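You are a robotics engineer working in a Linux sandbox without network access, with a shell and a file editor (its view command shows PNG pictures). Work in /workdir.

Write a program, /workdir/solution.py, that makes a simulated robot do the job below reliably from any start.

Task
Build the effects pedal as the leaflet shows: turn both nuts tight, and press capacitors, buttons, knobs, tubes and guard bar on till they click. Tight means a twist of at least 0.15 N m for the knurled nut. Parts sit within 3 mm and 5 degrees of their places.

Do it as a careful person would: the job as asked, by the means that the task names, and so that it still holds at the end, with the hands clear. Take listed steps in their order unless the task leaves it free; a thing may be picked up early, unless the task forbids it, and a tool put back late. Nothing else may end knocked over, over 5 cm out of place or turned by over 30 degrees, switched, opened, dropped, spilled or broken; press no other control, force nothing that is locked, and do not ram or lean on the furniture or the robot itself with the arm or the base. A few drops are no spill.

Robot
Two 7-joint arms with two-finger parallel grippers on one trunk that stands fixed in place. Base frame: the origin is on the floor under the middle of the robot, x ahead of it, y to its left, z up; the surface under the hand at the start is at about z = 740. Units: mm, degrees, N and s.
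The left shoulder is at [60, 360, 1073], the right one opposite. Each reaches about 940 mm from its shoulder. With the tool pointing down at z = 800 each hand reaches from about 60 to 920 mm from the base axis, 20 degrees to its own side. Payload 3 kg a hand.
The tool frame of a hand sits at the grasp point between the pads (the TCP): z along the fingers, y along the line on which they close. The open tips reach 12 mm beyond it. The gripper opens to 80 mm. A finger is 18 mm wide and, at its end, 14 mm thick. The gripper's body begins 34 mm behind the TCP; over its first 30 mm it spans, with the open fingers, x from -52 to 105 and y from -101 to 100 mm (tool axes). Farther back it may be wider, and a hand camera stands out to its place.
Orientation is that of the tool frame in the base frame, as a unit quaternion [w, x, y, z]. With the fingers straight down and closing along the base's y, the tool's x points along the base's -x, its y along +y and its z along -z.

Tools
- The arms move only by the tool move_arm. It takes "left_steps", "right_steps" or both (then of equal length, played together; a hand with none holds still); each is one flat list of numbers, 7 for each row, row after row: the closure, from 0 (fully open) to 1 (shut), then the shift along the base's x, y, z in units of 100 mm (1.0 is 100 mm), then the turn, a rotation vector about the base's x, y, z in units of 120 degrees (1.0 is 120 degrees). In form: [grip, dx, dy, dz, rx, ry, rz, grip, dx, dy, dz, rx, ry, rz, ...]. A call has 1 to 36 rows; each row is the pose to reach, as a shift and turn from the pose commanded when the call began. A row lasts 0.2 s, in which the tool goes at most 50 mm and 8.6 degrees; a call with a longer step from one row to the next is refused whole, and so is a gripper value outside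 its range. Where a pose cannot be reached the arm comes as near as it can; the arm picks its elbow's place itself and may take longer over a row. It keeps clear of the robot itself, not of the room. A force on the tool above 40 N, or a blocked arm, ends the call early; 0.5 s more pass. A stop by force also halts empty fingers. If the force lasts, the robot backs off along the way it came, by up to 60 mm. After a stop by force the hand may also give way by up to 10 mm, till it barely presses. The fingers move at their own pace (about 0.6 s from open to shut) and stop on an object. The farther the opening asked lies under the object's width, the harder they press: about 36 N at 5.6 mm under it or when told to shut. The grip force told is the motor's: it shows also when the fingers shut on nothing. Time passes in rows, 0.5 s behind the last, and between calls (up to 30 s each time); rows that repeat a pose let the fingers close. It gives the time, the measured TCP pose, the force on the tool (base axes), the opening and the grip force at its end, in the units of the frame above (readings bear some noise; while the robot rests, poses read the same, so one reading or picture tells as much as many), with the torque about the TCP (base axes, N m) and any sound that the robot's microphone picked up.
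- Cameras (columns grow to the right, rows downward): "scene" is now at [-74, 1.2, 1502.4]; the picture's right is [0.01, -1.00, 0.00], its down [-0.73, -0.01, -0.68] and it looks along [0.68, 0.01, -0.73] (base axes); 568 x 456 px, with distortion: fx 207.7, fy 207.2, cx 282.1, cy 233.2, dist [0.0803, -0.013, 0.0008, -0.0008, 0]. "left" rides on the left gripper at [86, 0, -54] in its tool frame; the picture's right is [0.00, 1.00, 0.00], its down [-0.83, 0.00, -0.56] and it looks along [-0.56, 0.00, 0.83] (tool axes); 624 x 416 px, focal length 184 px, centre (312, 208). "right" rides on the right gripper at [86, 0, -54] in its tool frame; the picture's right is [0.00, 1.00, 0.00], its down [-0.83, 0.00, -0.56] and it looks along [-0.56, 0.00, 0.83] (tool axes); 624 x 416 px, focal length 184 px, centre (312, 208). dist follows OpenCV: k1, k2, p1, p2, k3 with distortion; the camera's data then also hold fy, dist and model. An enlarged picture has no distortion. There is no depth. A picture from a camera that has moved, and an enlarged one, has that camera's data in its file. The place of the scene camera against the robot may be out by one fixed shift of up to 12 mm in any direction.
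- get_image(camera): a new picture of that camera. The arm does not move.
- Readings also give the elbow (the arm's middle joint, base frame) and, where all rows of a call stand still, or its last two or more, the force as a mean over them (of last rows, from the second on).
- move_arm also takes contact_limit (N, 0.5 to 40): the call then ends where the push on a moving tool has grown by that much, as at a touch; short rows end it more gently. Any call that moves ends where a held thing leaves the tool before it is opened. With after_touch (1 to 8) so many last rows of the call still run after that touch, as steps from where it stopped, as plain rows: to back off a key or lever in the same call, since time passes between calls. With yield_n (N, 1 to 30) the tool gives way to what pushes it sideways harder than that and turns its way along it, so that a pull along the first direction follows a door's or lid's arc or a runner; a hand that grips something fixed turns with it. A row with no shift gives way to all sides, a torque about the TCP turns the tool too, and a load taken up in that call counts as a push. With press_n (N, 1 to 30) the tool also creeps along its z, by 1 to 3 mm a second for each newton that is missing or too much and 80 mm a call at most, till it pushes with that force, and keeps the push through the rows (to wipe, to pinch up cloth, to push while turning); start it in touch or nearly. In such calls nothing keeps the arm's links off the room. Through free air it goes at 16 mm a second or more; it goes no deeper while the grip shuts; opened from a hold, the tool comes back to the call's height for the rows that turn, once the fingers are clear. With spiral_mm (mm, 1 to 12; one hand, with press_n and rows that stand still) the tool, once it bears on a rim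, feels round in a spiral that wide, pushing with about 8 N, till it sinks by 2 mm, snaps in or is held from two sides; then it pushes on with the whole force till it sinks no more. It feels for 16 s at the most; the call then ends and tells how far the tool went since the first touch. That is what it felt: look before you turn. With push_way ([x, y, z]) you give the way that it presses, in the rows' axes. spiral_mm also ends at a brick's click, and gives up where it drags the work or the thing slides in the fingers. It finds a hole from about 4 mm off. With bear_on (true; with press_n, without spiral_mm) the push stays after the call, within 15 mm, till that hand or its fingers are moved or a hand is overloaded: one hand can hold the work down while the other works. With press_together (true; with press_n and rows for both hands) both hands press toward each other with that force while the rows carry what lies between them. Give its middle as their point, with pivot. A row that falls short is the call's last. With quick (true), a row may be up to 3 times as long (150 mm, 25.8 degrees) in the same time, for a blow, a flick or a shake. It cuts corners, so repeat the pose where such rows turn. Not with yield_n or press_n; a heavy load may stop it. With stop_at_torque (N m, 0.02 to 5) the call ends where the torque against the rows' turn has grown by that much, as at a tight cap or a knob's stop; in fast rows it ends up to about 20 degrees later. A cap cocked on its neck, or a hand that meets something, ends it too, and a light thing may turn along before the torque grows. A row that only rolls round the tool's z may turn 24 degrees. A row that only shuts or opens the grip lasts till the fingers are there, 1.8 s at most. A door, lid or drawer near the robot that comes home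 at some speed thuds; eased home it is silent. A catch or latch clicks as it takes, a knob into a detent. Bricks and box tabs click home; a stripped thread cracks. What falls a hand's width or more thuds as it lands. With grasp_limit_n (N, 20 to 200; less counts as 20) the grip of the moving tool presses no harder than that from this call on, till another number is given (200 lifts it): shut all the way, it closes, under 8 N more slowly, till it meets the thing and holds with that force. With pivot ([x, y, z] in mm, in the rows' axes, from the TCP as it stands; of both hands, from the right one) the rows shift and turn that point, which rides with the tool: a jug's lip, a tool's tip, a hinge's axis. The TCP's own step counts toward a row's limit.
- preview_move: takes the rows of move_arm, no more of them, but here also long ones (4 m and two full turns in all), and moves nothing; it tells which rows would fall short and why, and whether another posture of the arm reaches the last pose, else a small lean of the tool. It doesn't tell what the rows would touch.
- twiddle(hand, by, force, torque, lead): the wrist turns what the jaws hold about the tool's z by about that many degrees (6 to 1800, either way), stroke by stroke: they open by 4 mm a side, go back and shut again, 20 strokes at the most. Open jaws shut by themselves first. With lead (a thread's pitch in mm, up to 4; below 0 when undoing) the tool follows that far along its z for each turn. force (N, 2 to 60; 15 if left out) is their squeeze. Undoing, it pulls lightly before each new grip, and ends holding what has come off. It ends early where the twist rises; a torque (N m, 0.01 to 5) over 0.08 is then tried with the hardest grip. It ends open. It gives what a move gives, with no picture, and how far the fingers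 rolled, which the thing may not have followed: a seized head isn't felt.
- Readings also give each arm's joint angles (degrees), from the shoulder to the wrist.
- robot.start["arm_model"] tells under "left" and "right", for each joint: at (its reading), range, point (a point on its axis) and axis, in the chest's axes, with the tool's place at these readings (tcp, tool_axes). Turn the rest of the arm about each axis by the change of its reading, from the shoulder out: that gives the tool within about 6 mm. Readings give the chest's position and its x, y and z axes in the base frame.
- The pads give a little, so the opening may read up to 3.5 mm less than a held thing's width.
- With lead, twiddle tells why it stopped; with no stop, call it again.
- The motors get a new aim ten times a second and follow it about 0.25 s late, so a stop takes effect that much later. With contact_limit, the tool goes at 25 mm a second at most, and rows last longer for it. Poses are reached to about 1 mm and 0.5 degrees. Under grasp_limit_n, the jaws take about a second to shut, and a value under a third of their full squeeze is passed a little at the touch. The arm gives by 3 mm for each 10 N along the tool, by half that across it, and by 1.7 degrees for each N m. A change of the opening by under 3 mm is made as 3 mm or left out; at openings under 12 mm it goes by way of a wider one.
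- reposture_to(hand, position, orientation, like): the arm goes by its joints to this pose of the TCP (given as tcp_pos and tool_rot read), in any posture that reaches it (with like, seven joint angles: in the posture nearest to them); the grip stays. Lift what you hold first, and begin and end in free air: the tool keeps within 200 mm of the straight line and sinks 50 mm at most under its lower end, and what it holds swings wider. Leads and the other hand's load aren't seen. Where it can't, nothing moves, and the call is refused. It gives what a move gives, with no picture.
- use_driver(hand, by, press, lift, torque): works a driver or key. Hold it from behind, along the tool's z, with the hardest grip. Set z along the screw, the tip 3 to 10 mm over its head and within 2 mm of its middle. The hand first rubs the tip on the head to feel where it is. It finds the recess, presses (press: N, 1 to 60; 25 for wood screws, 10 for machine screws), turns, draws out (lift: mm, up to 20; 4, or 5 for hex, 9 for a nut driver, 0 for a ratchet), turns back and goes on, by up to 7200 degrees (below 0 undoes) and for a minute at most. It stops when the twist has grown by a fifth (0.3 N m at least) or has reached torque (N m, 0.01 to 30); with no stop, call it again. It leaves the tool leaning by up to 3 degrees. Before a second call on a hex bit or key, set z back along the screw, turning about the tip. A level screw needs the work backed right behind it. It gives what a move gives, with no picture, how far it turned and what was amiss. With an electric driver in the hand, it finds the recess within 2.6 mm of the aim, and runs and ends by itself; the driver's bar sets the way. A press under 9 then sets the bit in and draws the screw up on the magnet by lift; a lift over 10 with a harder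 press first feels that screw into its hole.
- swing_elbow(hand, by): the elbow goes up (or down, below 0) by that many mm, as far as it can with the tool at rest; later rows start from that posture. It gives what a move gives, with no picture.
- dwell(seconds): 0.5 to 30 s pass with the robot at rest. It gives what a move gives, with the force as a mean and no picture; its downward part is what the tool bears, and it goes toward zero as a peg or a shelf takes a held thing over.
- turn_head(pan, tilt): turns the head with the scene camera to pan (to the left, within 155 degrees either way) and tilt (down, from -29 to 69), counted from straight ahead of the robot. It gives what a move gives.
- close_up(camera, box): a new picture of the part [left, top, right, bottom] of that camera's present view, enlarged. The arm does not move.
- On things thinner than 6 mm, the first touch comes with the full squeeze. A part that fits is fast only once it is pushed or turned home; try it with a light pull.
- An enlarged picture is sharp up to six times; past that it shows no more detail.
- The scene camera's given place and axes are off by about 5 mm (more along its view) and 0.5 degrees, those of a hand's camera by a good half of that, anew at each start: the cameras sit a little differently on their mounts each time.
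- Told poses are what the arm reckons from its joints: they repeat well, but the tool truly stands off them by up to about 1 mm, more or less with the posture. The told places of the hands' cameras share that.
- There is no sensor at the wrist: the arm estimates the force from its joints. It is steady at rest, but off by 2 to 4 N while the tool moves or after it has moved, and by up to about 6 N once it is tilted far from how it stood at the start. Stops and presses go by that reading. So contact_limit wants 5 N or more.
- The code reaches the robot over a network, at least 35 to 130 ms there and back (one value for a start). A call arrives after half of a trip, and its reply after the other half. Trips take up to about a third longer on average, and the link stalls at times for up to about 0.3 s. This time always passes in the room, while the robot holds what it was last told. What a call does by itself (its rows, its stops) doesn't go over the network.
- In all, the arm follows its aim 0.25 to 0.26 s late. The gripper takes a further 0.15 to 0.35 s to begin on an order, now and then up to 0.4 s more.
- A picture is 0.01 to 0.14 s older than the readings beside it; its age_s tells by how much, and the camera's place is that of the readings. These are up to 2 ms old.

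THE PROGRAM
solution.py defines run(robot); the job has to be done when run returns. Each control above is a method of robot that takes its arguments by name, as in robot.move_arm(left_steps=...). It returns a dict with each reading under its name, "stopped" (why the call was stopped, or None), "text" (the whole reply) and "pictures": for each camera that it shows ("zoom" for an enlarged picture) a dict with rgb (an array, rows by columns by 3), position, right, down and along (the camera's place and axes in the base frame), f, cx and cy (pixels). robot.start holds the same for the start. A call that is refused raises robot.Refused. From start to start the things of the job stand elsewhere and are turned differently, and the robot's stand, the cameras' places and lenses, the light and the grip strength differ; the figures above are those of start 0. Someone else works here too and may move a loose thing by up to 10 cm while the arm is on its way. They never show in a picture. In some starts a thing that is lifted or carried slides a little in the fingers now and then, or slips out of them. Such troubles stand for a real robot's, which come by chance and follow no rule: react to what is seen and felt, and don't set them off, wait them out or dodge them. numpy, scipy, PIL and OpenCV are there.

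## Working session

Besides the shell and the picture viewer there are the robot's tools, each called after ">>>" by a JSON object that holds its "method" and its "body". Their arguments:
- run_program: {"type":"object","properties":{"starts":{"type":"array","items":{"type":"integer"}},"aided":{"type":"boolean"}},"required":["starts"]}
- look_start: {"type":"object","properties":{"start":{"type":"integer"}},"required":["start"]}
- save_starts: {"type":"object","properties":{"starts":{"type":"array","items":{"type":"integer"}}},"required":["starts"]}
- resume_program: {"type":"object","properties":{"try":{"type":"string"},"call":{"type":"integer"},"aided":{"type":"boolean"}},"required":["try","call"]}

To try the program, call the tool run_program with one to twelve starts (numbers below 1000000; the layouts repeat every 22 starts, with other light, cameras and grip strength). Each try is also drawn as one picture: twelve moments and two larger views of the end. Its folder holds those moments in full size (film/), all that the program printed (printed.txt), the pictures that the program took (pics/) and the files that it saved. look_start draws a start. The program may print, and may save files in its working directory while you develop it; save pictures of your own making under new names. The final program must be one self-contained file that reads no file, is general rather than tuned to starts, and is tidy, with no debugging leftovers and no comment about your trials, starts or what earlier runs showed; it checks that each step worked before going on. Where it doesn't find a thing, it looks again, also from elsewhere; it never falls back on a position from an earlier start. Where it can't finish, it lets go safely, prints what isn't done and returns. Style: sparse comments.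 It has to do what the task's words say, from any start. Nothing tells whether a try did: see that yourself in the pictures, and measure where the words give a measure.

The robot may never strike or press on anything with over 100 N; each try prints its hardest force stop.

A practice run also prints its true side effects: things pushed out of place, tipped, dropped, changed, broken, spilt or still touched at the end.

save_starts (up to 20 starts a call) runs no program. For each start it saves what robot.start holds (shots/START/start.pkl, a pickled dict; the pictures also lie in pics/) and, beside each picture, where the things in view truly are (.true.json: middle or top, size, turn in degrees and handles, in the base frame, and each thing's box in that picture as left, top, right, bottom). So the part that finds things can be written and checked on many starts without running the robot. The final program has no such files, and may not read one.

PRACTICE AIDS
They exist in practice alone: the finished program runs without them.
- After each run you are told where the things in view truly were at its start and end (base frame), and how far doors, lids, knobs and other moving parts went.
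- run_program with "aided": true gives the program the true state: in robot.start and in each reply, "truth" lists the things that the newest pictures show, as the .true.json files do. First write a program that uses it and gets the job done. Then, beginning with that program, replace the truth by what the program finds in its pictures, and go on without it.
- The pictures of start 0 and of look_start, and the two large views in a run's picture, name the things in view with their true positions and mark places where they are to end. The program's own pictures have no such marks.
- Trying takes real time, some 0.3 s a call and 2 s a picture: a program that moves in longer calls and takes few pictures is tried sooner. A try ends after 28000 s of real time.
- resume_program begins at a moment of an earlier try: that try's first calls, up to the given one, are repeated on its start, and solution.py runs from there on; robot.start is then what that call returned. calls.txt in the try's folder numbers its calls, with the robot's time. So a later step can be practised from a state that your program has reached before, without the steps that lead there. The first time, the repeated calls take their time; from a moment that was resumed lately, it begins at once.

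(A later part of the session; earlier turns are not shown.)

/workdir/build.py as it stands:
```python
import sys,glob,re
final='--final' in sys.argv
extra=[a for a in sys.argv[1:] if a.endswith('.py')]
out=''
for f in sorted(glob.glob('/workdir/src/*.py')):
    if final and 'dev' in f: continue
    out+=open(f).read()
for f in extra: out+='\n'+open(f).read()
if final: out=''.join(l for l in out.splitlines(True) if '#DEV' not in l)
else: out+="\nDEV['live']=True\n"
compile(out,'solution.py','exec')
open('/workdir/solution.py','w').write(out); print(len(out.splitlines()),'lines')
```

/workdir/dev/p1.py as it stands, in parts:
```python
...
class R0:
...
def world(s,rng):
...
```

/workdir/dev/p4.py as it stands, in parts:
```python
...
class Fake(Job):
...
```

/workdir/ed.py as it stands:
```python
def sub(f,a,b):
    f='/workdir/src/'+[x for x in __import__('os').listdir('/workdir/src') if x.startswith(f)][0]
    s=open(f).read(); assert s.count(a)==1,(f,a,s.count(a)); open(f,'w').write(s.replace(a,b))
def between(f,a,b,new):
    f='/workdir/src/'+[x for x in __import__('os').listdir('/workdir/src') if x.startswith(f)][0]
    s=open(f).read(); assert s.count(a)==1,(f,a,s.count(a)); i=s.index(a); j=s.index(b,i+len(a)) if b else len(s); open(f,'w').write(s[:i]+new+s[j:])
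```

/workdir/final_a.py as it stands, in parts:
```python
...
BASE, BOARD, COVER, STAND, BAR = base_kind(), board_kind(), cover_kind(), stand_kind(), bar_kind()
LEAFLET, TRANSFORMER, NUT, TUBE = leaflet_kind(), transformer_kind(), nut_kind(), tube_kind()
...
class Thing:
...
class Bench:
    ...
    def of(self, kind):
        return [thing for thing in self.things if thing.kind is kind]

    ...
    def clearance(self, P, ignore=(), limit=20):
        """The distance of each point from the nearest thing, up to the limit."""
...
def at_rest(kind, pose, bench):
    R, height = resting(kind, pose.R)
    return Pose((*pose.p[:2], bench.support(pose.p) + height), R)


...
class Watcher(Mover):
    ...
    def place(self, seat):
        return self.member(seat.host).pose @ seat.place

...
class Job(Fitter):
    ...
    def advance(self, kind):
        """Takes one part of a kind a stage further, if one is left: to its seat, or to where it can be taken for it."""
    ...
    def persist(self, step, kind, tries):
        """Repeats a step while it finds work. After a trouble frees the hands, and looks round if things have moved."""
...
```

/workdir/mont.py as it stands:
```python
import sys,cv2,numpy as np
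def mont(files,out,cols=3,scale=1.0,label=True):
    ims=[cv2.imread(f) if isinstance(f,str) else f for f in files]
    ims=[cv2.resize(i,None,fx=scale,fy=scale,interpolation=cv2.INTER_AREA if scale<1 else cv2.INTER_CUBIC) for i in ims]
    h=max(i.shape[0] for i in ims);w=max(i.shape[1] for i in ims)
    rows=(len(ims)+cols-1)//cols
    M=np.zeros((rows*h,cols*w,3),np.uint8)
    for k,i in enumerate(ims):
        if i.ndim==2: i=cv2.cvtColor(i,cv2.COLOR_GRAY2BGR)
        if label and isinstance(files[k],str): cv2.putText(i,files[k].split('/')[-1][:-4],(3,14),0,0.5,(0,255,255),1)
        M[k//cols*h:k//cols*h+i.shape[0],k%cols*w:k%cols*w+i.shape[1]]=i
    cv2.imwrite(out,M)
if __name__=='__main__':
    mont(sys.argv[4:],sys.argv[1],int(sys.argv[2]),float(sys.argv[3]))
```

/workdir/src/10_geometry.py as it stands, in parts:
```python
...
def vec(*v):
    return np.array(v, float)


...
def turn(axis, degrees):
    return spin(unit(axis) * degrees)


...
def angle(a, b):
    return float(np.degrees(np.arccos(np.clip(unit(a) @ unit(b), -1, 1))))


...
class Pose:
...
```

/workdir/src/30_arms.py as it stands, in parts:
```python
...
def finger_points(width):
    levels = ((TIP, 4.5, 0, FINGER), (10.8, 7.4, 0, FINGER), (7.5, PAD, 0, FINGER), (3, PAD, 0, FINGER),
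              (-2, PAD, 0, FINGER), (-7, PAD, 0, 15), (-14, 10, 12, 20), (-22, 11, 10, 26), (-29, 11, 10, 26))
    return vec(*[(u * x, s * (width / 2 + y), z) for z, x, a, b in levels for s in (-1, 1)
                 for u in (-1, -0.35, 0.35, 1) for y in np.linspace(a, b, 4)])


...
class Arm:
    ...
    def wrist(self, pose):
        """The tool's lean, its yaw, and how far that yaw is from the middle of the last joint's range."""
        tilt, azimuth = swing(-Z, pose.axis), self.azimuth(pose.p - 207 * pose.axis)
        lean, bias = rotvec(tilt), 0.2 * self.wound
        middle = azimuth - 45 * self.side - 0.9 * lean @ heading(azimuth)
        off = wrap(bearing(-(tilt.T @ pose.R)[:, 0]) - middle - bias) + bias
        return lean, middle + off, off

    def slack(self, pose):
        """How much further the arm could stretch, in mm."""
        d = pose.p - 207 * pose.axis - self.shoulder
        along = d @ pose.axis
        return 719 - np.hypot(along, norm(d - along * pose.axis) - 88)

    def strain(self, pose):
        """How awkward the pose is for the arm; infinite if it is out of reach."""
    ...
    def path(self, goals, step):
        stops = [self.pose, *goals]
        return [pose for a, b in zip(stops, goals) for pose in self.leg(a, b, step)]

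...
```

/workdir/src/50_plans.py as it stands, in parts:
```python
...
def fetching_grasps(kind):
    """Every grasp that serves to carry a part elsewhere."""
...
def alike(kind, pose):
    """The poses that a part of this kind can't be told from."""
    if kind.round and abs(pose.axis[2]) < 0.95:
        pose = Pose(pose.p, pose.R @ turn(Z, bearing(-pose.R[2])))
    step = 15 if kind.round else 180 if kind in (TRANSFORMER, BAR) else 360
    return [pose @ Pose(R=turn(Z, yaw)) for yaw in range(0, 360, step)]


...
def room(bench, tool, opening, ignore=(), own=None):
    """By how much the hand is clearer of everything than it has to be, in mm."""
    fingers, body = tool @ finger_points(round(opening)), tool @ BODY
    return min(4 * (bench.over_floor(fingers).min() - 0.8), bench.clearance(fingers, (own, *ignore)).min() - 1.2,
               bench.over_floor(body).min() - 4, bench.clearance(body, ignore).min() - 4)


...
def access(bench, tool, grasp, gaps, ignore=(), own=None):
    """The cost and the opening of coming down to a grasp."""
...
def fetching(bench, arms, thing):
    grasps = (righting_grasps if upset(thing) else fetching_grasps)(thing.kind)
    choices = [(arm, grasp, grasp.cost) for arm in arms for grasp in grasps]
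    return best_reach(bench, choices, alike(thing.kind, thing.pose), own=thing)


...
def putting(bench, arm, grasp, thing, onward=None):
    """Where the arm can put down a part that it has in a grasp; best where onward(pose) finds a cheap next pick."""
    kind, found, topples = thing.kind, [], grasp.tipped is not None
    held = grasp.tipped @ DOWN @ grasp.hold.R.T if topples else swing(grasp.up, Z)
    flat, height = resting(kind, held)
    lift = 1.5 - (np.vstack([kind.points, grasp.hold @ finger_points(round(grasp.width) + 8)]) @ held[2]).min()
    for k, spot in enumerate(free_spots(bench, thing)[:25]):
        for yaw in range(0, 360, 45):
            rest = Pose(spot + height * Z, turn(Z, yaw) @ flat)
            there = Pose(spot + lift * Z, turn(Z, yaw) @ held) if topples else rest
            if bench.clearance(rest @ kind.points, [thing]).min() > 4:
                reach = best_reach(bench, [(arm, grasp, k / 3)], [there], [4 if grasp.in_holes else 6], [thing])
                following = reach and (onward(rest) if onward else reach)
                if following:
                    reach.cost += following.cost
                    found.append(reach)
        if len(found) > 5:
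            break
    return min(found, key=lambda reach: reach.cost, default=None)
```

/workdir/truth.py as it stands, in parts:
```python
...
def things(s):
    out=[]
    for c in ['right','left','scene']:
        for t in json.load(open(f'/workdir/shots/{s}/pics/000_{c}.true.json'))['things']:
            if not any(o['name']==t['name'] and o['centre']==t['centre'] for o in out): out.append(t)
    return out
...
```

View /workdir/runs/032_start101/film.png

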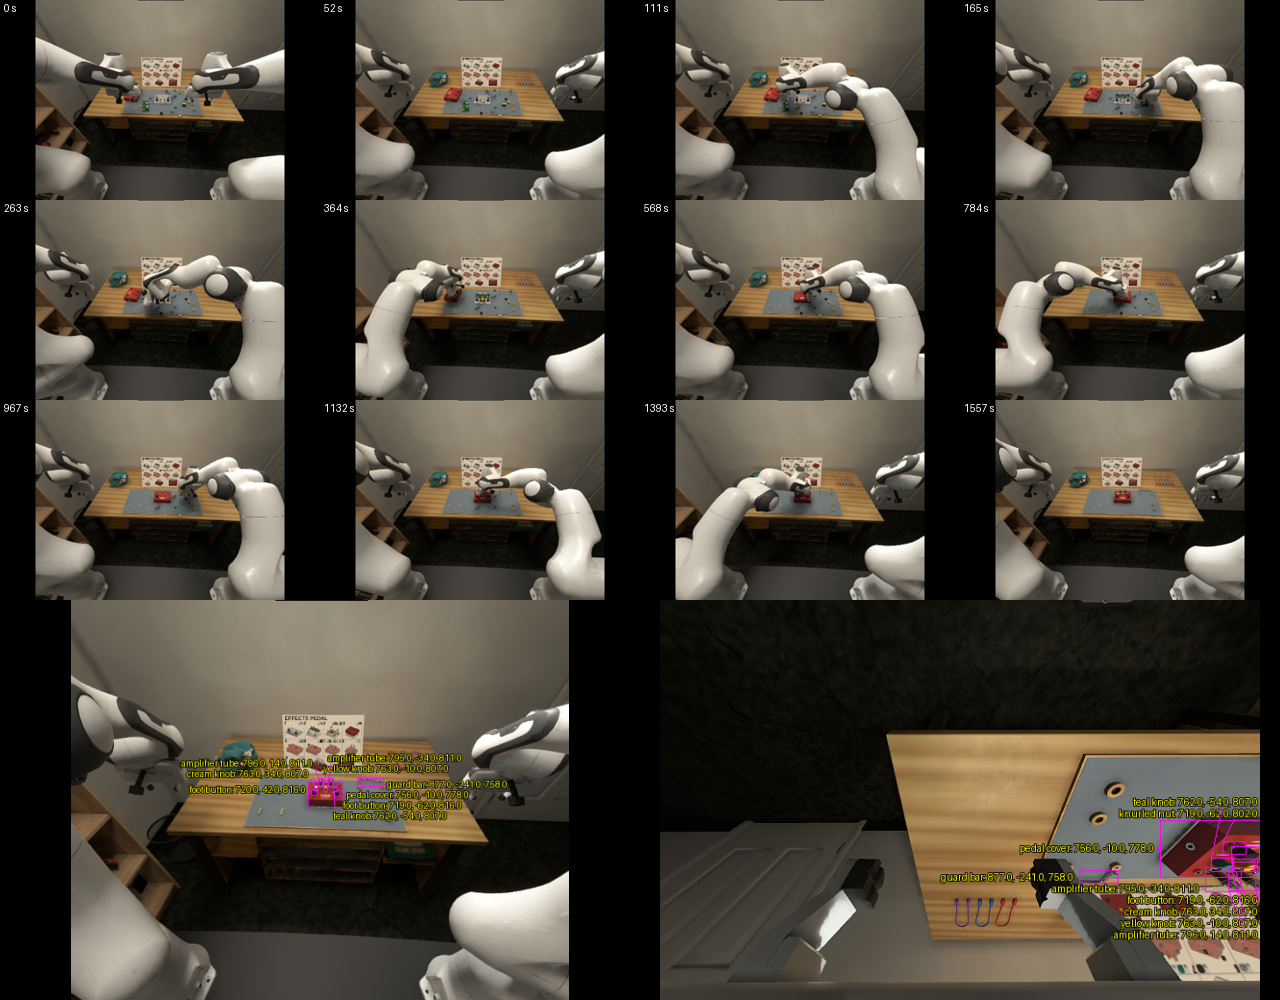

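```bash
cd /workdir; ls runs/032_start101/pics | tail -40 | tr '\n' ' '; cat dev/p4.py; cat dev/lib.py; grep -al "no way to take the guard bar" runs/*/log.txt
```

```text
899_zoom.json 899_zoom.png 901_zoom.json 901_zoom.png 903_zoom.json 903_zoom.png 905_zoom.json 905_zoom.png 907_zoom.json 907_zoom.png 909_zoom.json 909_zoom.png 911_zoom.json 911_zoom.png 913_zoom.json 913_zoom.png 915_zoom.json 915_zoom.png 917_zoom.json 917_zoom.png 919_zoom.json 919_zoom.png 921_zoom.json 921_zoom.png 923_zoom.json 923_zoom.png 925_zoom.json 925_zoom.png 927_zoom.json 927_zoom.png 929_zoom.json 929_zoom.png 931_zoom.json 931_zoom.png 933_zoom.json 933_zoom.png 936_zoom.json 936_zoom.png 938_zoom.json 938_zoom.png from p1 import *
import lib
OUT=[]
def _log(*a):
    if a[0] in('TROUBLE','BUG'): OUT.append('!!'+str(a[1]))
for m in (lib,sys.modules['p1'],sys.modules[__name__]): m.log=_log
class Fake(Job):
    def set_up(s): pass
    def inspect(s,t):
        if t.kind.round and t.pose.axis[2]<-.9 and t.kind is NUT: t.pose=flipped(t.pose)
        t.inspected=True
    def survey(s,k): pass
    def free_hands(s):
        for a in s.arms:
            if a.load: s.set_aside(a)
    def pick(s,t,r):
        a=r.arm; a.load,a.grasp,a.in_hand,a.origin=t,r.grasp,r.grasp.hold.inv,r.pose; s.bench.things.remove(t); OUT.append(f'{t.kind.name[:3]}:{a.name[0]}{r.cost:.0f}')
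    def put_down(s,a,pose):
        t,a.load=a.load,None; t.pose=at_rest(t.kind,pose,s.bench) if a.grasp.tipped is not None else pose; s.bench.things.append(t); t.inspected=False; OUT[-1]+='>'+'T'*(a.grasp.tipped is not None)
    def hand_over(s,g,grasp):
        a=s.rig.other(g); a.load,a.grasp,a.in_hand,a.origin,g.load=g.load,grasp,grasp.hold.inv,None,None; OUT[-1]+='H'; return a
    def mount(s,a):
        r=s.planner(a.load).seating(a,a.grasp); t,a.load=a.load,None
        seat=min((q for q in s.seats if q.kind is t.kind and not q.thing),key=lambda q:norm(s.place(q).p-r.pose.p))
        t.pose,t.fixed,seat.thing,seat.done=r.pose,True,t,True; s.bench.things.append(t); ln=angle(r.tool.axis,-Z); OUT[-1]+=(f'^{ln:.0f}' if ln>3 else '')+'.'
lib.dump_bench=lambda j:0
def play(s,change=None):
    OUT.clear(); t0=time.time(); job=Fake(R0(s)); job.bench,B=world(s,None); job.base=job.bench.of(BASE)[0]
    if change: change(job)
    try: job.work()
    except Stuck as e: OUT.append('STUCK '+str(e))
    o=[]
    for x in OUT:
        if not o or o[-1]!=x or not x.startswith('!!'): o.append(x)
    return B,time.time()-t0,o,job
if __name__=='__main__':
  for s in map(int,sys.argv[1:]):
    B,t,o,_=play(s); print(s,B[:2].astype(int),'%.0fs'%t,*o,flush=True)
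import sys,glob,pickle,os,importlib,types
sys.path.insert(0,'/workdir'); sys.path.insert(0,'/workdir/dev')
from mont import mont
for _f in sorted(glob.glob('/workdir/src/*.py')): exec(compile(open(_f).read(),_f,'exec'))
np.set_printoptions(precision=2,suppress=True,linewidth=170)
def bgr(pic,g=0.7): return np.ascontiguousarray((255*(pic.rgb[...,::-1]/255.)**g).astype(np.uint8))
def overlay(pic,model,pose,im=None,col=None,up=1):
    im=bgr(pic) if im is None else im
    t=Trace(pic,model,pose)
    if len(t.P)==0: return im
    t.match(2); m=t.misses(pose)
    for uv,w,e in zip(t.uv,t.weight,m):
        cv2.circle(im,(int(round(uv[0]*4)),int(round(uv[1]*4))),4,col or ((0,255,0) if w>0.5 and abs(e)<1.5 else (255,0,255)),-1,cv2.LINE_AA,2)
    return im
def crop(im,uv,w,h,z=1):
    M=np.array([[z,0,w/2-z*uv[0]],[0,z,h/2-z*uv[1]]],float); return cv2.warpAffine(im,M,(w,h),flags=cv2.INTER_LINEAR)
def orthop(pic,O,ex,ey,ru,rv,res=0.2,grid=10):
    u=np.arange(ru[0],ru[1],res); v=np.arange(rv[1],rv[0],-res)
    P=np.array(O,float)+u[None,:,None]*np.array(ex,float)+v[:,None,None]*np.array(ey,float)
    im=cv2.remap(bgr(pic),pic.project(P).astype(np.float32),None,cv2.INTER_CUBIC)
    o=im.copy()
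    for g in range(int(np.ceil(ru[0]/grid))*grid,int(ru[1])+1,grid):
        x=int(round((g-ru[0])/res)); cv2.line(o,(x,0),(x,im.shape[0]),(0,255,0),1); cv2.putText(im,str(g),(x+2,10),0,0.35,(0,255,255))
    for g in range(int(np.ceil(rv[0]/grid))*grid,int(rv[1])+1,grid):
        y=int(round((rv[1]-g)/res)); cv2.line(o,(0,y),(im.shape[1],y),(0,255,0),1); cv2.putText(im,str(g),(1,y-2),0,0.35,(0,255,255))
    return cv2.addWeighted(im,0.75,o,0.25,0)
def fitdims(dims,items,mounts,reaches=(4,2.5,1.5,1,0.6,0.5),fixed=()):
    """items: list of (pose,[pics]); fits dims, poses, mounts"""
    keys=[k for k in dims if k not in fixed]; dims=dict(dims); poses=[i[1] for i in items]
    nm=len(mounts); d0=dict(dims); base=[m.error for m in mounts]
    x=np.zeros(len(keys)+6*len(items)+6*nm)
    def un(x):
        d=dict(d0); d.update({k:d0[k]+v for k,v in zip(keys,x)}); o=len(keys)
        return d,[p.nudged(x[o+6*i:o+6*i+6]) for i,p in enumerate(poses)],[b.nudged(x[o+6*len(items)+6*i:][:6]) for i,b in enumerate(base)]
    for reach in reaches:
        d,ps,ms=un(x)
        for m,e in zip(mounts,ms): m.error=e
        tr=[]
        for i,(make,_,pics,_) in enumerate(items):
            for p in pics:
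                mod=make(d); t=Trace(p,mod,ps[i])
                if len(t.P)<4: continue
                t.match(max(2,round(reach*p.scale(ps[i].p))))
                eye=ps[i].inv@p.camera.p; E=np.concatenate(mod.edges(eye))[:,0]
                from scipy.spatial import cKDTree
                idx=cKDTree(E).query(t.P)[1]; D=[]
                for k in keys:
                    for h in (1e-3,-1e-3):
                        dd=dict(d); dd[k]+=h; E2=np.concatenate(make(dd).edges(eye))[:,0]
                        if E2.shape==E.shape: D.append((E2-E)[idx]/h); break
                    else: D.append(0*t.P)
                tr.append((i,t,t.P.copy(),np.array(D).reshape(len(keys),len(t.P),3)))
        x0=x.copy()
        def mis(x):
            _,ps,ms=un(x); out=[]
            for i,t,P,D in tr:
                t.P=P+np.tensordot((x-x0)[:len(keys)],D,1)
                e=ms[mounts.index(t.picture.mount)] if t.picture.mount in mounts else t.picture.mount.error
                out.append(t.misses(ps[i],t.picture.told@e))
            return np.concatenate(out)
        w=np.concatenate([t.weight for _,t,_,_ in tr])
        x=solve(mis,w,[max(1,reaches[0]/2)]*len(keys)+[v for i in items for v in i[3]]+[3,3,3,.3,.3,.3]*nm,x,max(1,reach*1.2))
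        r=mis(x); print('reach',reach,'q',np.mean(w/(1+(r/1.5)**4)).round(2),end='; ')
    d,ps,ms=un(x)
    for m,e in zip(mounts,ms): m.error=e
    print(); print({k:round(float(v),2) for k,v in d.items()})
    for p,i in zip(ps,items):
        if i[3][0]>.01: print('pose',p.p,rotvec(p.R))
    for m in mounts: print('mount',m.error.p,rotvec(m.error.R))
    return d,ps
import json
class FakeArm:
    def __init__(s,n): s.name=n
KINDS={k.name:k for k in (BASE,BOARD,COVER,STAND,BAR,LEAFLET,TRANSFORMER,NUT,TUBE,CAPACITOR,BUTTON,CREAM_KNOB,YELLOW_KNOB,TEAL_KNOB)}
def load(run,mounts=None,use_saved=True):
    if not run.startswith('/'): run='/workdir/runs/'+run.replace('/','_start')
    idx=pickle.load(open(run+'/index.pkl','rb')); files=sorted(glob.glob(run+'/pics/*_zoom.png'),key=lambda f:int(os.path.basename(f).split('_')[0]))
    class L:
        def __len__(s): return min(len(idx),len(files))
        def __getitem__(s,i):
            e=idx[i]; d=json.load(open(files[i][:-4]+'.json')); d['rgb']=cv2.imread(files[i])[...,::-1]; tool=Pose(*e['tool'])
            if 'cam' in e: m=Mount(Pose(*e['cam'])); m.cast=e['cast']
            else: m=Mount(tool.inv@Pose(d['position'],Rotation.from_matrix(np.array([d['right'],d['down'],d['along']]).T).as_matrix())@Pose(*e['mount']))
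            p=Picture(d,m,tool,[(Pose(*a),hand_solids(w)) for a,w in e['arms']]); p.tag=e['tag']; p.hand=e['hand']; p.truth=e['truth']; p.id=i; p.e=e
            k=0 if e['hand']=='left' else 1; p.width_mm=e['arms'][k][1]
            p.load=e.get('loads',[0,0])[k]; p.load=p.load and (KINDS[p.load[0]],Pose(*p.load[1:]))
            return p
        def tagged(s,t,hand=None): return [s[i] for i in range(len(s)) if idx[i]['tag'].startswith(t) and hand in(None,idx[i]['hand'])]
    l=L(); l.idx=idx; return l
def bench_of(pic):
    e=pic.e; base=[t for t in e['things'] if t[0]=='base'][0]; b=Bench(vec(*base[1][:2],e['level'])); b.mat=Pose(b.middle+vec(-20,0,0)); b.half=vec(169,348.5); b.bare=b.inside(b.cells)>4
    for n,p,R,f in e['things']: t=Thing(KINDS[n],Pose(p,R)); t.pose=t.pose.shifted(40*Z*(n=='guard bar' and R[2,2]>.9 and not f and p[2]<e['level']+10)); t.fixed=f; b.things.append(t)
    return b
DATA=[0,1,2,3,8,9,10,13,17,18]
def true_things(s):
    import truth; return truth.things(s%22)
def true_base(s): return np.array([t['centre'] for t in true_things(s) if 'base' in t['name']][0])-[0,0,34]
runs/018_start0/log.txt
runs/019_start14/log.txt
runs/022_start54/log.txt
runs/022_start76/log.txt
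```

```bash
cd /workdir; cat dev/p1.py | head -50; ls dev/p*.py; cd dev; python - <<'E'
from mont import mont
import cv2,glob,os,numpy as np
fs=sorted(glob.glob('/workdir/runs/032_start101/pics/*_zoom.png'),key=lambda f:int(os.path.basename(f).split('_')[0]))
ims=[cv2.imread(f) for f in fs[-4:]]
cv2.imwrite('/tmp/a.png',np.vstack([np.hstack(ims[:2]),np.hstack(ims[2:])]))
E
```

```text
from lib import *
NAME={'circuit board':BOARD,'transformer':TRANSFORMER,'pedal cover':COVER,'blue capacitor':CAPACITOR,'knurled nut':NUT,'foot button':BUTTON,'cream knob':CREAM_KNOB,'yellow knob':YELLOW_KNOB,'teal knob':TEAL_KNOB,'amplifier tube':TUBE,'guard bar':STAND,'pedal base':BASE}
class R0:
    def __init__(s,n): s.start=pickle.load(open(f'/workdir/shots/{n}/start.pkl','rb'))
def world(s,rng):
    B=true_base(s); bench=Bench(B); bench.mat=Pose(B+vec(-20,0,0)); bench.half=vec(169,348.5); bench.bare=bench.inside(bench.cells)>4
    for t in true_things(s):
        if t['name'] not in NAME: continue
        k=NAME[t['name']]; c=np.array(t['centre']); R=turn(Z,t['yaw']+90)
        if k is STAND: bench.things+=[Thing(STAND,Pose(c-34*Z)),Thing(BAR,Pose(c+9*Z))]; continue
        if k in(BASE,BOARD,COVER): c=c-t['size'][2]/2*Z
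        elif k.round and t['tilt']>60: R=turn(Z,t['yaw'])@turn(Y,90)
        elif t['tilt']>15: R=R@turn(R.T@Y,-t['tilt'])
        bench.things.append(Thing(k,Pose(c,R)))
    H=lambda so,p: Thing(Kind('holder',[so],None,None,[],0,25,[]),Pose(B+vec(*p,0)))
    bench.things+=[H(Post(14,(0,12)),p) for p in((-128,-277),(-64,-277))]+[H(Box((-18,18),(-4,4),(0,9)),p) for p in((-103,194),(-103,295))]+[Thing(LEAFLET,Pose(B+vec(200,0,-9)))]
    return bench,B
if __name__=='__main__':
  for s in map(int,sys.argv[1:]):
    t0=time.time(); job=Job(R0(s)); job.bench,B=world(s,None); bench=job.bench; job.base=bench.of(BASE)[0]; out=[]
    for kind in dict.fromkeys(q.kind for q in job.seats):
        for th in job.loose(kind):
            pl=job.planner(th); r=pl.pick(th.pose); txt=''
            if not r or r.cost>14:
                f=fetching(bench,job.arms,th); p=f and putting(bench,f.arm,f.grasp,th,pl.pick)
                txt=f'F{f.arm.name[0]}{f.cost:.0f}' if f else 'NOFETCH'
                if p: th.pose=p.pose; r=pl.pick(th.pose)
            free=[q for q in job.seats if q.kind is kind and not q.thing]
            if r:
                se=pl.taking(job.rig.other(r.arm)) if pl.lying(th.pose) else pl.seating(r.arm,r.grasp)
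                seat=min(free,key=lambda q:norm(job.place(q).p-se.pose.p)); txt+=f'{r.arm.name[0]}{"H" if se.arm is not r.arm else ""}{r.cost:.0f}'; ln=angle(se.tool.axis,-Z); txt+=f'^{ln:.0f}' if ln>3 else ''
            else: seat=free[0]; txt+='FAIL'
            th.pose=job.place(seat); seat.thing=th; th.fixed=True; out.append(kind.name[:3]+':'+txt)
    print(s,B[:2].astype(int),'%.0fs'%(time.time()-t0),*out,flush=True)
dev/p1.py
dev/p2.py
dev/p3.py
dev/p4.py
dev/pshow.py
```

View /tmp/a.png

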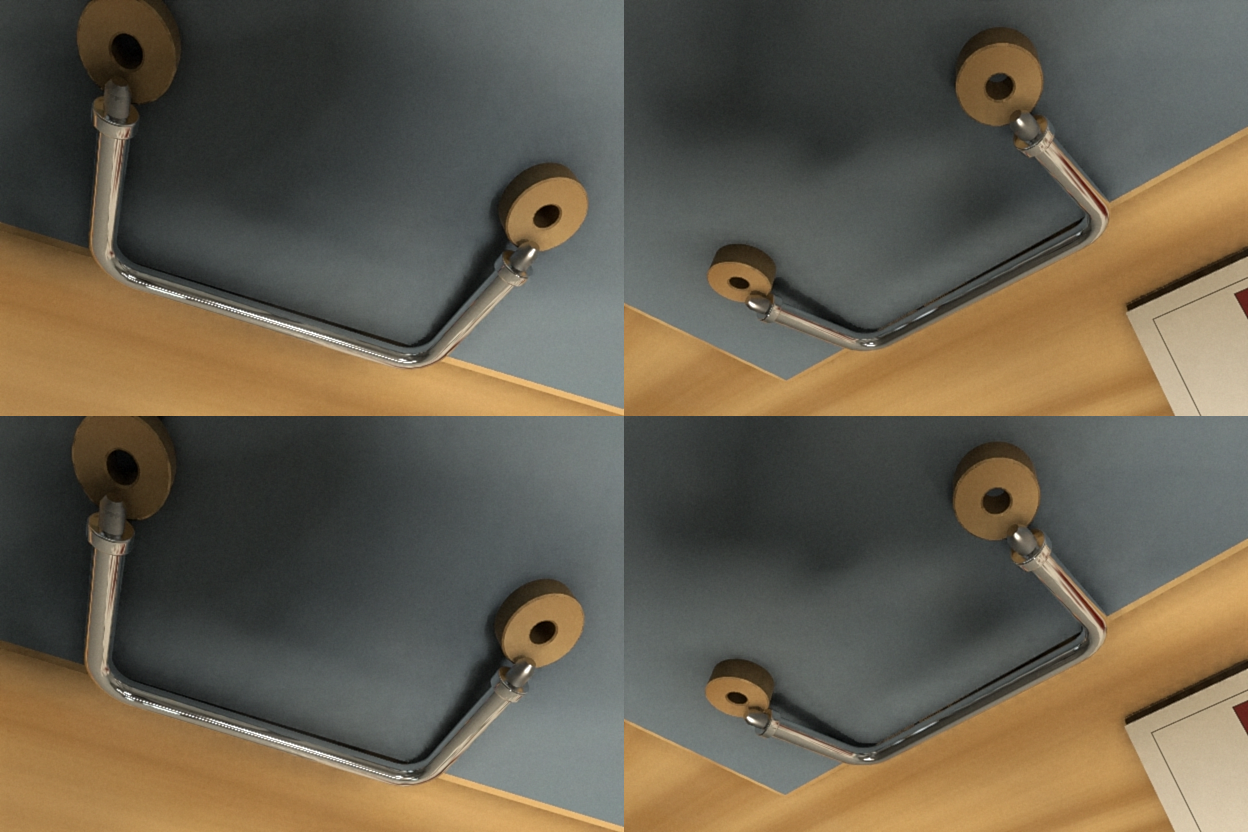

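```bash
cd /workdir/dev; cat > p5.py <<'E'
from p4 import *
def setup(s):
    job=Fake(R0(s)); job.bench,B=world(s,None); b=job.bench; job.base=b.of(BASE)[0]
    b.things=[t for t in b.things if t.fixed or t.kind is BAR]
    for seat in job.seats[:-1]:
        t=Thing(seat.kind,job.place(seat)); t.fixed=True; seat.thing,seat.done=t,True; b.things.append(t)
    return job,B
if __name__=='__main__':
    job,B=setup(13); b=job.bench; bar=b.of(BAR)[0]; print(B)
    R=turn(Y,99); bar.pose=Pose(vec(877,-241,758)+9*R[:,2],R)
    import collections
    rows=[]
    for arm in job.arms:
      for g in fetching_grasps(BAR):
        for pose in alike(BAR,bar.pose):
            tool=pose@g.hold
            if pose.R[2]@g.hold.axis<-0.6 and arm.slack(tool)>0:
                rows.append((arm.name,tool.p.round(),round(angle(tool.axis,-Z)),'slack',round(arm.slack(tool)),'twist',round(arm.wrist(tool)[2]),'strain',round(arm.strain(tool),1),'room',round(room(b,tool,16,(),bar),1),access(b,tool,g,g.gaps,(),bar)))
    for r in rows: print(*r)
    f=fetching(b,job.arms,bar); print(f and (f.cost,f.tool.p))
E
python p5.py | head -90
```

```text
[755. -10. 749.]
right [ 879. -299.  764.] 15 slack 24 twist -51 strain 1.4 room 4.0 (np.float64(0.0), 24)
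right [ 879. -299.  766.] 15 slack 24 twist -51 strain 1.4 room 13.9 (np.float64(0.0), 24)
right [ 880. -299.  768.] 15 slack 24 twist -51 strain 1.4 room 16.0 (np.float64(0.0), 24)
right [ 879. -299.  764.] 25 slack 46 twist -52 strain 0.6 room 4.6 (np.float64(0.0), 24)
right [ 879. -299.  766.] 25 slack 46 twist -52 strain 0.6 room 14.5 (np.float64(0.0), 24)
right [ 880. -299.  768.] 25 slack 46 twist -52 strain 0.6 room 16.0 (np.float64(0.0), 24)
right [ 879. -299.  764.] 35 slack 61 twist -53 strain 0.9 room -3.8 (inf, None)
right [ 879. -299.  766.] 35 slack 61 twist -53 strain 0.9 room -1.3 (inf, None)
right [ 880. -299.  768.] 35 slack 61 twist -53 strain 0.9 room 0.6 (np.float64(2.4060542349958496), 24)
right [ 879. -299.  764.] 15 slack 24 twist 129 strain 3.7 room 4.0 (np.float64(0.0), 24)
right [ 879. -299.  766.] 15 slack 24 twist 129 strain 3.7 room 13.9 (np.float64(0.0), 24)
right [ 880. -299.  768.] 15 slack 24 twist 129 strain 3.7 room 16.0 (np.float64(0.0), 24)
right [ 879. -299.  764.] 25 slack 46 twist 128 strain 2.9 room 4.6 (np.float64(0.0), 24)
right [ 879. -299.  766.] 25 slack 46 twist 128 strain 2.9 room 14.5 (np.float64(0.0), 24)
right [ 880. -299.  768.] 25 slack 46 twist 128 strain 2.9 room 16.0 (np.float64(0.0), 24)
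right [ 879. -299.  764.] 35 slack 61 twist 127 strain 3.0 room 3.2 (np.float64(0.0), 24)
right [ 879. -299.  766.] 35 slack 61 twist 127 strain 3.0 room 13.0 (np.float64(0.0), 24)
right [ 880. -299.  768.] 35 slack 61 twist 127 strain 3.0 room 16.0 (np.float64(0.0), 24)
right [ 879. -183.  764.] 15 slack 7 twist -61 strain 2.9 room 4.0 (np.float64(0.0), 24)
right [ 879. -183.  766.] 15 slack 7 twist -61 strain 2.9 room 13.9 (np.float64(0.0), 24)
right [ 880. -183.  768.] 15 slack 7 twist -61 strain 2.9 room 16.0 (np.float64(0.0), 24)
right [ 879. -183.  764.] 25 slack 29 twist -64 strain 1.2 room 4.6 (np.float64(0.0), 24)
right [ 879. -183.  766.] 25 slack 29 twist -64 strain 1.2 room 14.5 (np.float64(0.0), 24)
right [ 880. -183.  768.] 25 slack 29 twist -64 strain 1.2 room 16.0 (np.float64(0.0), 24)
right [ 879. -183.  764.] 35 slack 44 twist -67 strain 1.0 room -3.8 (inf, None)
right [ 879. -183.  766.] 35 slack 44 twist -67 strain 1.0 room -1.3 (inf, None)
right [ 880. -183.  768.] 35 slack 44 twist -67 strain 1.0 room 0.6 (np.float64(2.4060542349958496), 24)
right [ 879. -183.  764.] 15 slack 7 twist 119 strain 4.2 room 4.0 (np.float64(0.0), 24)
right [ 879. -183.  766.] 15 slack 7 twist 119 strain 4.2 room 13.9 (np.float64(0.0), 24)
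right [ 880. -183.  768.] 15 slack 7 twist 119 strain 4.2 room 16.0 (np.float64(0.0), 24)
right [ 879. -183.  764.] 25 slack 29 twist 116 strain 2.2 room 4.6 (np.float64(0.0), 24)
right [ 879. -183.  766.] 25 slack 29 twist 116 strain 2.1 room 14.5 (np.float64(0.0), 24)
right [ 880. -183.  768.] 25 slack 29 twist 116 strain 2.1 room 16.0 (np.float64(0.0), 24)
right [ 879. -183.  764.] 35 slack 44 twist 113 strain 1.6 room 3.2 (np.float64(0.0), 24)
right [ 879. -183.  766.] 35 slack 44 twist 113 strain 1.6 room 12.3 (np.float64(0.0), 24)
right [ 880. -183.  768.] 35 slack 44 twist 113 strain 1.6 room 14.0 (np.float64(0.0), 24)
(np.float64(4.46285517549185), array([ 878.91, -299.  ,  763.66]))
```

```bash
cd /workdir/dev; cat > /tmp/t.py <<'E'
from p5 import *
for lx in (200,180,170):
    job,B=setup(13); b=job.bench; bar=b.of(BAR)[0]
    b.of(LEAFLET)[0].pose=Pose(B+vec(lx,0,-9))
    R=turn(Y,99); bar.pose=Pose(vec(877,-241,758)+9*R[:,2],R)
    OUT.clear(); t0=time.time()
    print(lx,job.persist(lambda: job.advance(BAR),BAR,5),OUT,round(time.time()-t0))
E
PYTHONPATH=. python /tmp/t.py; cd ..; tail -45 runs/032_start101/calls.txt | awk '{print $1,$2,$4}' | tr '\n' ';'; grep -a -A12 "slipped" runs/022_start76/log.txt | grep -av "^  \." | tail -5 | cut -c1-200;  grep -a -B4 -m1 "no way to take the guard" runs/022_start76/log.txt | cut -c1-200; grep -a -B4 -m1 "no way to take the guard" runs/022_start54/log.txt | cut -c1-200
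```

```text
834 1464.5 move_arm;835 1464.6 close_up;836 1468.3 move_arm;837 1468.4 close_up;838 1473.0 move_arm;839 1473.0 close_up;840 1476.8 move_arm;841 1476.9 close_up;842 1481.5 move_arm;843 1481.6 close_up;844 1485.4 move_arm;845 1485.5 close_up;846 1489.9 move_arm;847 1490.0 close_up;848 1493.8 move_arm;849 1493.9 close_up;850 1498.4 move_arm;851 1498.4 close_up;852 1502.2 move_arm;853 1502.3 close_up;854 1506.7 move_arm;855 1506.8 close_up;856 1510.5 move_arm;857 1510.6 close_up;858 1515.1 move_arm;859 1515.2 close_up;860 1518.9 move_arm;861 1519.0 close_up;862 1523.5 move_arm;863 1523.5 close_up;864 1527.3 move_arm;865 1527.4 close_up;866 1531.8 move_arm;867 1531.9 close_up;868 1535.6 move_arm;869 1535.7 close_up;870 1540.1 move_arm;871 1540.2 close_up;872 1544.0 move_arm;873 1544.0 close_up;874 1548.5 move_arm;875 1548.5 close_up;876 1552.3 move_arm;877 1552.4 close_up;878 1556.9 move_arm;see guard bar [165, 166] 0.68 [880.2  96.8 752.7] [ 0.8 -0.8 -1.2 -0.7  0.2 -0.7] tilt 89.36 TRUE d [9.8 1.2 0.3] tilt 90 yaw -87.0
marks 1 [-1. -0.  0.]
PLAN guard bar [880.2  96.8 752.7] None t 1641.6
CARRY guard bar None to None
TROUBLE there is no way to take the guard bar
see guard bar [167, 168] 0.7 [878.1  76.1 754.4] [-0.3 -2.3  0.7 -2.3 -0.1 -0.8] tilt 90.54 TRUE d [ 8.9 -1.1 -0.4] tilt 92 yaw -102.0
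marks 1 [-1.   0.2 -0. ]
PLAN guard bar [878.1  76.1 754.4] None t 1968.2
CARRY guard bar None to None
TROUBLE there is no way to take the guard barTraceback (most recent call last):
  File "/tmp/t.py", line 1, in <module>
    from p5 import *
  File "/workdir/dev/p5.py", line 1, in <module>
    from p4 import *
  File "/workdir/dev/p4.py", line 1, in <module>
    from p1 import *
  File "/workdir/dev/p1.py", line 1, in <module>
    from lib import *
  File "/workdir/dev/lib.py", line 3, in <module>
    from mont import mont
  File "/workdir/mont.py", line 1, in <module>
    import sys,cv2,numpy as np
ModuleNotFoundError: No module named 'cv2'
```

```bash
cd /workdir/dev; cp /tmp/t.py t5.py; python t5.py
```

```text
Setback: there is no way to take the guard bar.
Setback: there is no way to take the guard bar.
Setback: there is no way to take the guard bar.
Setback: there is no way to take the guard bar.
Setback: there is no way to take the guard bar.
200 False ['!!there is no way to take the guard bar', '!!there is no way to take the guard bar', '!!there is no way to take the guard bar', '!!there is no way to take the guard bar', '!!there is no way to take the guard bar'] 1
Setback: there is no way to take the guard bar.
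Setback: there is no way to take the guard bar.
Setback: there is no way to take the guard bar.
Setback: there is no way to take the guard bar.
Setback: there is no way to take the guard bar.Traceback (most recent call last):
  File "/workdir/src/70_job.py", line 505, in persist
    if not step():
           ~~~~^^
  File "/workdir/dev/t5.py", line 7, in <lambda>
    print(lx,job.persist(lambda: job.advance(BAR),BAR,5),OUT,round(time.time()-t0))
                                 ~~~~~~~~~~~^^^^^
  File "/workdir/src/70_job.py", line 421, in advance
    self.bring(kind)
    ~~~~~~~~~~^^^^^^
  File "/workdir/src/70_job.py", line 438, in bring
    return self.make_room(thing)
           ~~~~~~~~~~~~~~^^^^^^^
  File "/workdir/src/70_job.py", line 462, in make_room
    raise Trouble(f"there is no way to take the {thing.kind.name}")
lib.Trouble: there is no way to take the guard bar

During handling of the above exception, another exception occurred:

Traceback (most recent call last):
  File "/workdir/dev/t5.py", line 7, in <module>
    print(lx,job.persist(lambda: job.advance(BAR),BAR,5),OUT,round(time.time()-t0))
             ~~~~~~~~~~~^^^^^^^^^^^^^^^^^^^^^^^^^^^^^^^^
  File "/workdir/src/70_job.py", line 511, in persist
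    if DEV['troubles'] > 9 and step != self.withdraw: raise Stuck('too many troubles')  #DEV
                                                      ^^^^^^^^^^^^^^^^^^^^^^^^^^^^^^^^
lib.Stuck: too many troubles
```

```bash
cd /workdir; cat > /tmp/e.py <<'E'
from ed import *
sub('50', '''    lift = 1.5 - (np.vstack([kind.points, grasp.hold @ finger_points(round(grasp.width) + 8)]) @ held[2]).min()
''', '''    lift = max(1.5 - (grasp.hold @ finger_points(round(grasp.width) + 8) @ held[2]).min(),
               1.5 - (kind.points @ held[2]).min() if topples else height)
''')
sub('50', "there = Pose(spot + lift * Z, turn(Z, yaw) @ held) if topples else rest", "there = Pose(spot + lift * Z, turn(Z, yaw) @ held)")
E
PYTHONPATH=/workdir python /tmp/e.py; cd dev; cat > t5.py <<'E'
from p5 import *
import io,contextlib
def attempt(job):
    OUT.clear(); DEV['troubles']=0
    with contextlib.redirect_stdout(io.StringIO()): ok=job.persist(lambda: job.advance(BAR),BAR,4)
    return ok or job.seats[-1].done
job,B=setup(13); b=job.bench; bar=b.of(BAR)[0]
R=turn(Y,99); bar.pose=Pose(vec(877,-241,758)+9*R[:,2],R)
print(attempt(job),OUT)
rng=np.random.default_rng(int(sys.argv[1]))
for s in map(int,sys.argv[2:]):
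    bad=[];n=0;t0=time.time()
    while n<25:
        job,B=setup(s); b=job.bench; bar=b.of(BAR)[0]
        p=B+vec(rng.uniform(-20,165),rng.uniform(-310,130),4.5); yaw=rng.uniform(0,360)
        bar.pose=at_rest(BAR,Pose(p,turn(Z,yaw)@turn(Y,90)),b)
        if b.clearance(bar.points,[bar]).min()<0: continue
        n+=1
        if not attempt(job): bad.append(((p-B)[:2].round().tolist(),round(yaw)))
    print(s,B[:2],len(bad),bad,round(time.time()-t0),flush=True)
E
(python t5.py 1 13 11 0 > /tmp/o1 &  python t5.py 2 12 19 1 9 > /tmp/o2; wait); cat /tmp/o1 /tmp/o2
```

```text
True ['gua:r4>', 'gua:l3H^10.']
13 [755. -10.] 4 [([133.0, -130.0], 198), ([114.0, -22.0], 155), ([96.0, -5.0], 188), ([123.0, -77.0], 220)] 6
11 [705. -60.] 2 [([129.0, 36.0], 330), ([155.0, 47.0], 353)] 4
0 [655. -60.] 0 [] 4
True ['gua:r4>', 'gua:l3H^10.']
12 [755. -10.] 4 [([119.0, -57.0], 222), ([132.0, -69.0], 285), ([159.0, -291.0], 318), ([116.0, 78.0], 40)] 5
19 [705.  90.] 1 [([151.0, -25.0], 34)] 3
1 [605.  40.] 2 [([165.0, -294.0], 152), ([160.0, -268.0], 157)] 3
9 [455. -10.] 0 [] 2
```

```bash
cd /workdir && python build.py --final && python -c "import solution" && diff solution.py final_a.py; wc solution.py
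```

```text
2521 lines
1579,1580c1579
<     lift = max(1.5 - (grasp.hold @ finger_points(round(grasp.width) + 8) @ held[2]).min(),
<                1.5 - (kind.points @ held[2]).min() if topples else height)
---
>     lift = 1.5 - (np.vstack([kind.points, grasp.hold @ finger_points(round(grasp.width) + 8)]) @ held[2]).min()
1584c1583
<             there = Pose(spot + lift * Z, turn(Z, yaw) @ held)
---
>             there = Pose(spot + lift * Z, turn(Z, yaw) @ held) if topples else rest
  2521  15283 118329 solution.py
```

```bash
cd /workdir && sed -n 1560,1615p solution.py
```

```text
def free_spots(bench, thing):
    """Points on bare mat with room for the thing, those that both arms reach well first."""
    bare = cv2.distanceTransform(np.pad(bench.bare, 1).astype(np.uint8), cv2.DIST_L2, 3)[1:-1, 1:-1] * CELL
    P, bare = bench.cells[::10, ::10].reshape(-1, 3), bare[::10, ::10].ravel()
    radius = thing.kind.size * (0.5 if thing.kind.big else 1)
    spare = np.minimum(bare - 0.6 * radius, bench.clearance(P + 8 * Z, [thing], 120) - radius)
    cost = np.hypot(0.7 * (P[:, 0] - 540), P[:, 1]) / 50 + 5 * ramp(spare, 35, 5)
    spots = []
    for k in np.argsort(cost):
        if spare[k] > 5 and all(norm(P[k] - p) > 40 for p in spots):
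            spots.append(P[k])
    return spots


def putting(bench, arm, grasp, thing, onward=None):
    """Where the arm can put down a part that it has in a grasp; best where onward(pose) finds a cheap next pick."""
    kind, found, topples = thing.kind, [], grasp.tipped is not None
    held = grasp.tipped @ DOWN @ grasp.hold.R.T if topples else swing(grasp.up, Z)
    flat, height = resting(kind, held)
    lift = max(1.5 - (grasp.hold @ finger_points(round(grasp.width) + 8) @ held[2]).min(),
               1.5 - (kind.points @ held[2]).min() if topples else height)
    for k, spot in enumerate(free_spots(bench, thing)[:25]):
        for yaw in range(0, 360, 45):
            rest = Pose(spot + height * Z, turn(Z, yaw) @ flat)
            there = Pose(spot + lift * Z, turn(Z, yaw) @ held)
            if bench.clearance(rest @ kind.points, [thing]).min() > 4:
                reach = best_reach(bench, [(arm, grasp, k / 3)], [there], [4 if grasp.in_holes else 6], [thing])
                following = reach and (onward(rest) if onward else reach)
                if following:
                    reach.cost += following.cost
                    found.append(reach)
        if len(found) > 5:
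            break
    return min(found, key=lambda reach: reach.cost, default=None)


# ---------------------------------------------------------------- getting about

TABLE = 740


class Mover:
    """Takes the hands through free air."""

    def __init__(self, robot):
        self.rig = Rig(robot)
        self.arms = self.rig.arms
        self.bench = Bench(vec(600, 0, TABLE + TRAY))

    def leeway(self, arm, tool):
        """By how much the hand and its load would be clear of the bench and the other hand."""
        bench, other = self.bench, self.rig.other(arm)
        opening = arm.width if arm.load else arm.opening
        P = tool @ np.vstack([BODY, finger_points(round(opening))])
        least = room(bench, tool, opening, [arm.load])
        if arm.load:
```

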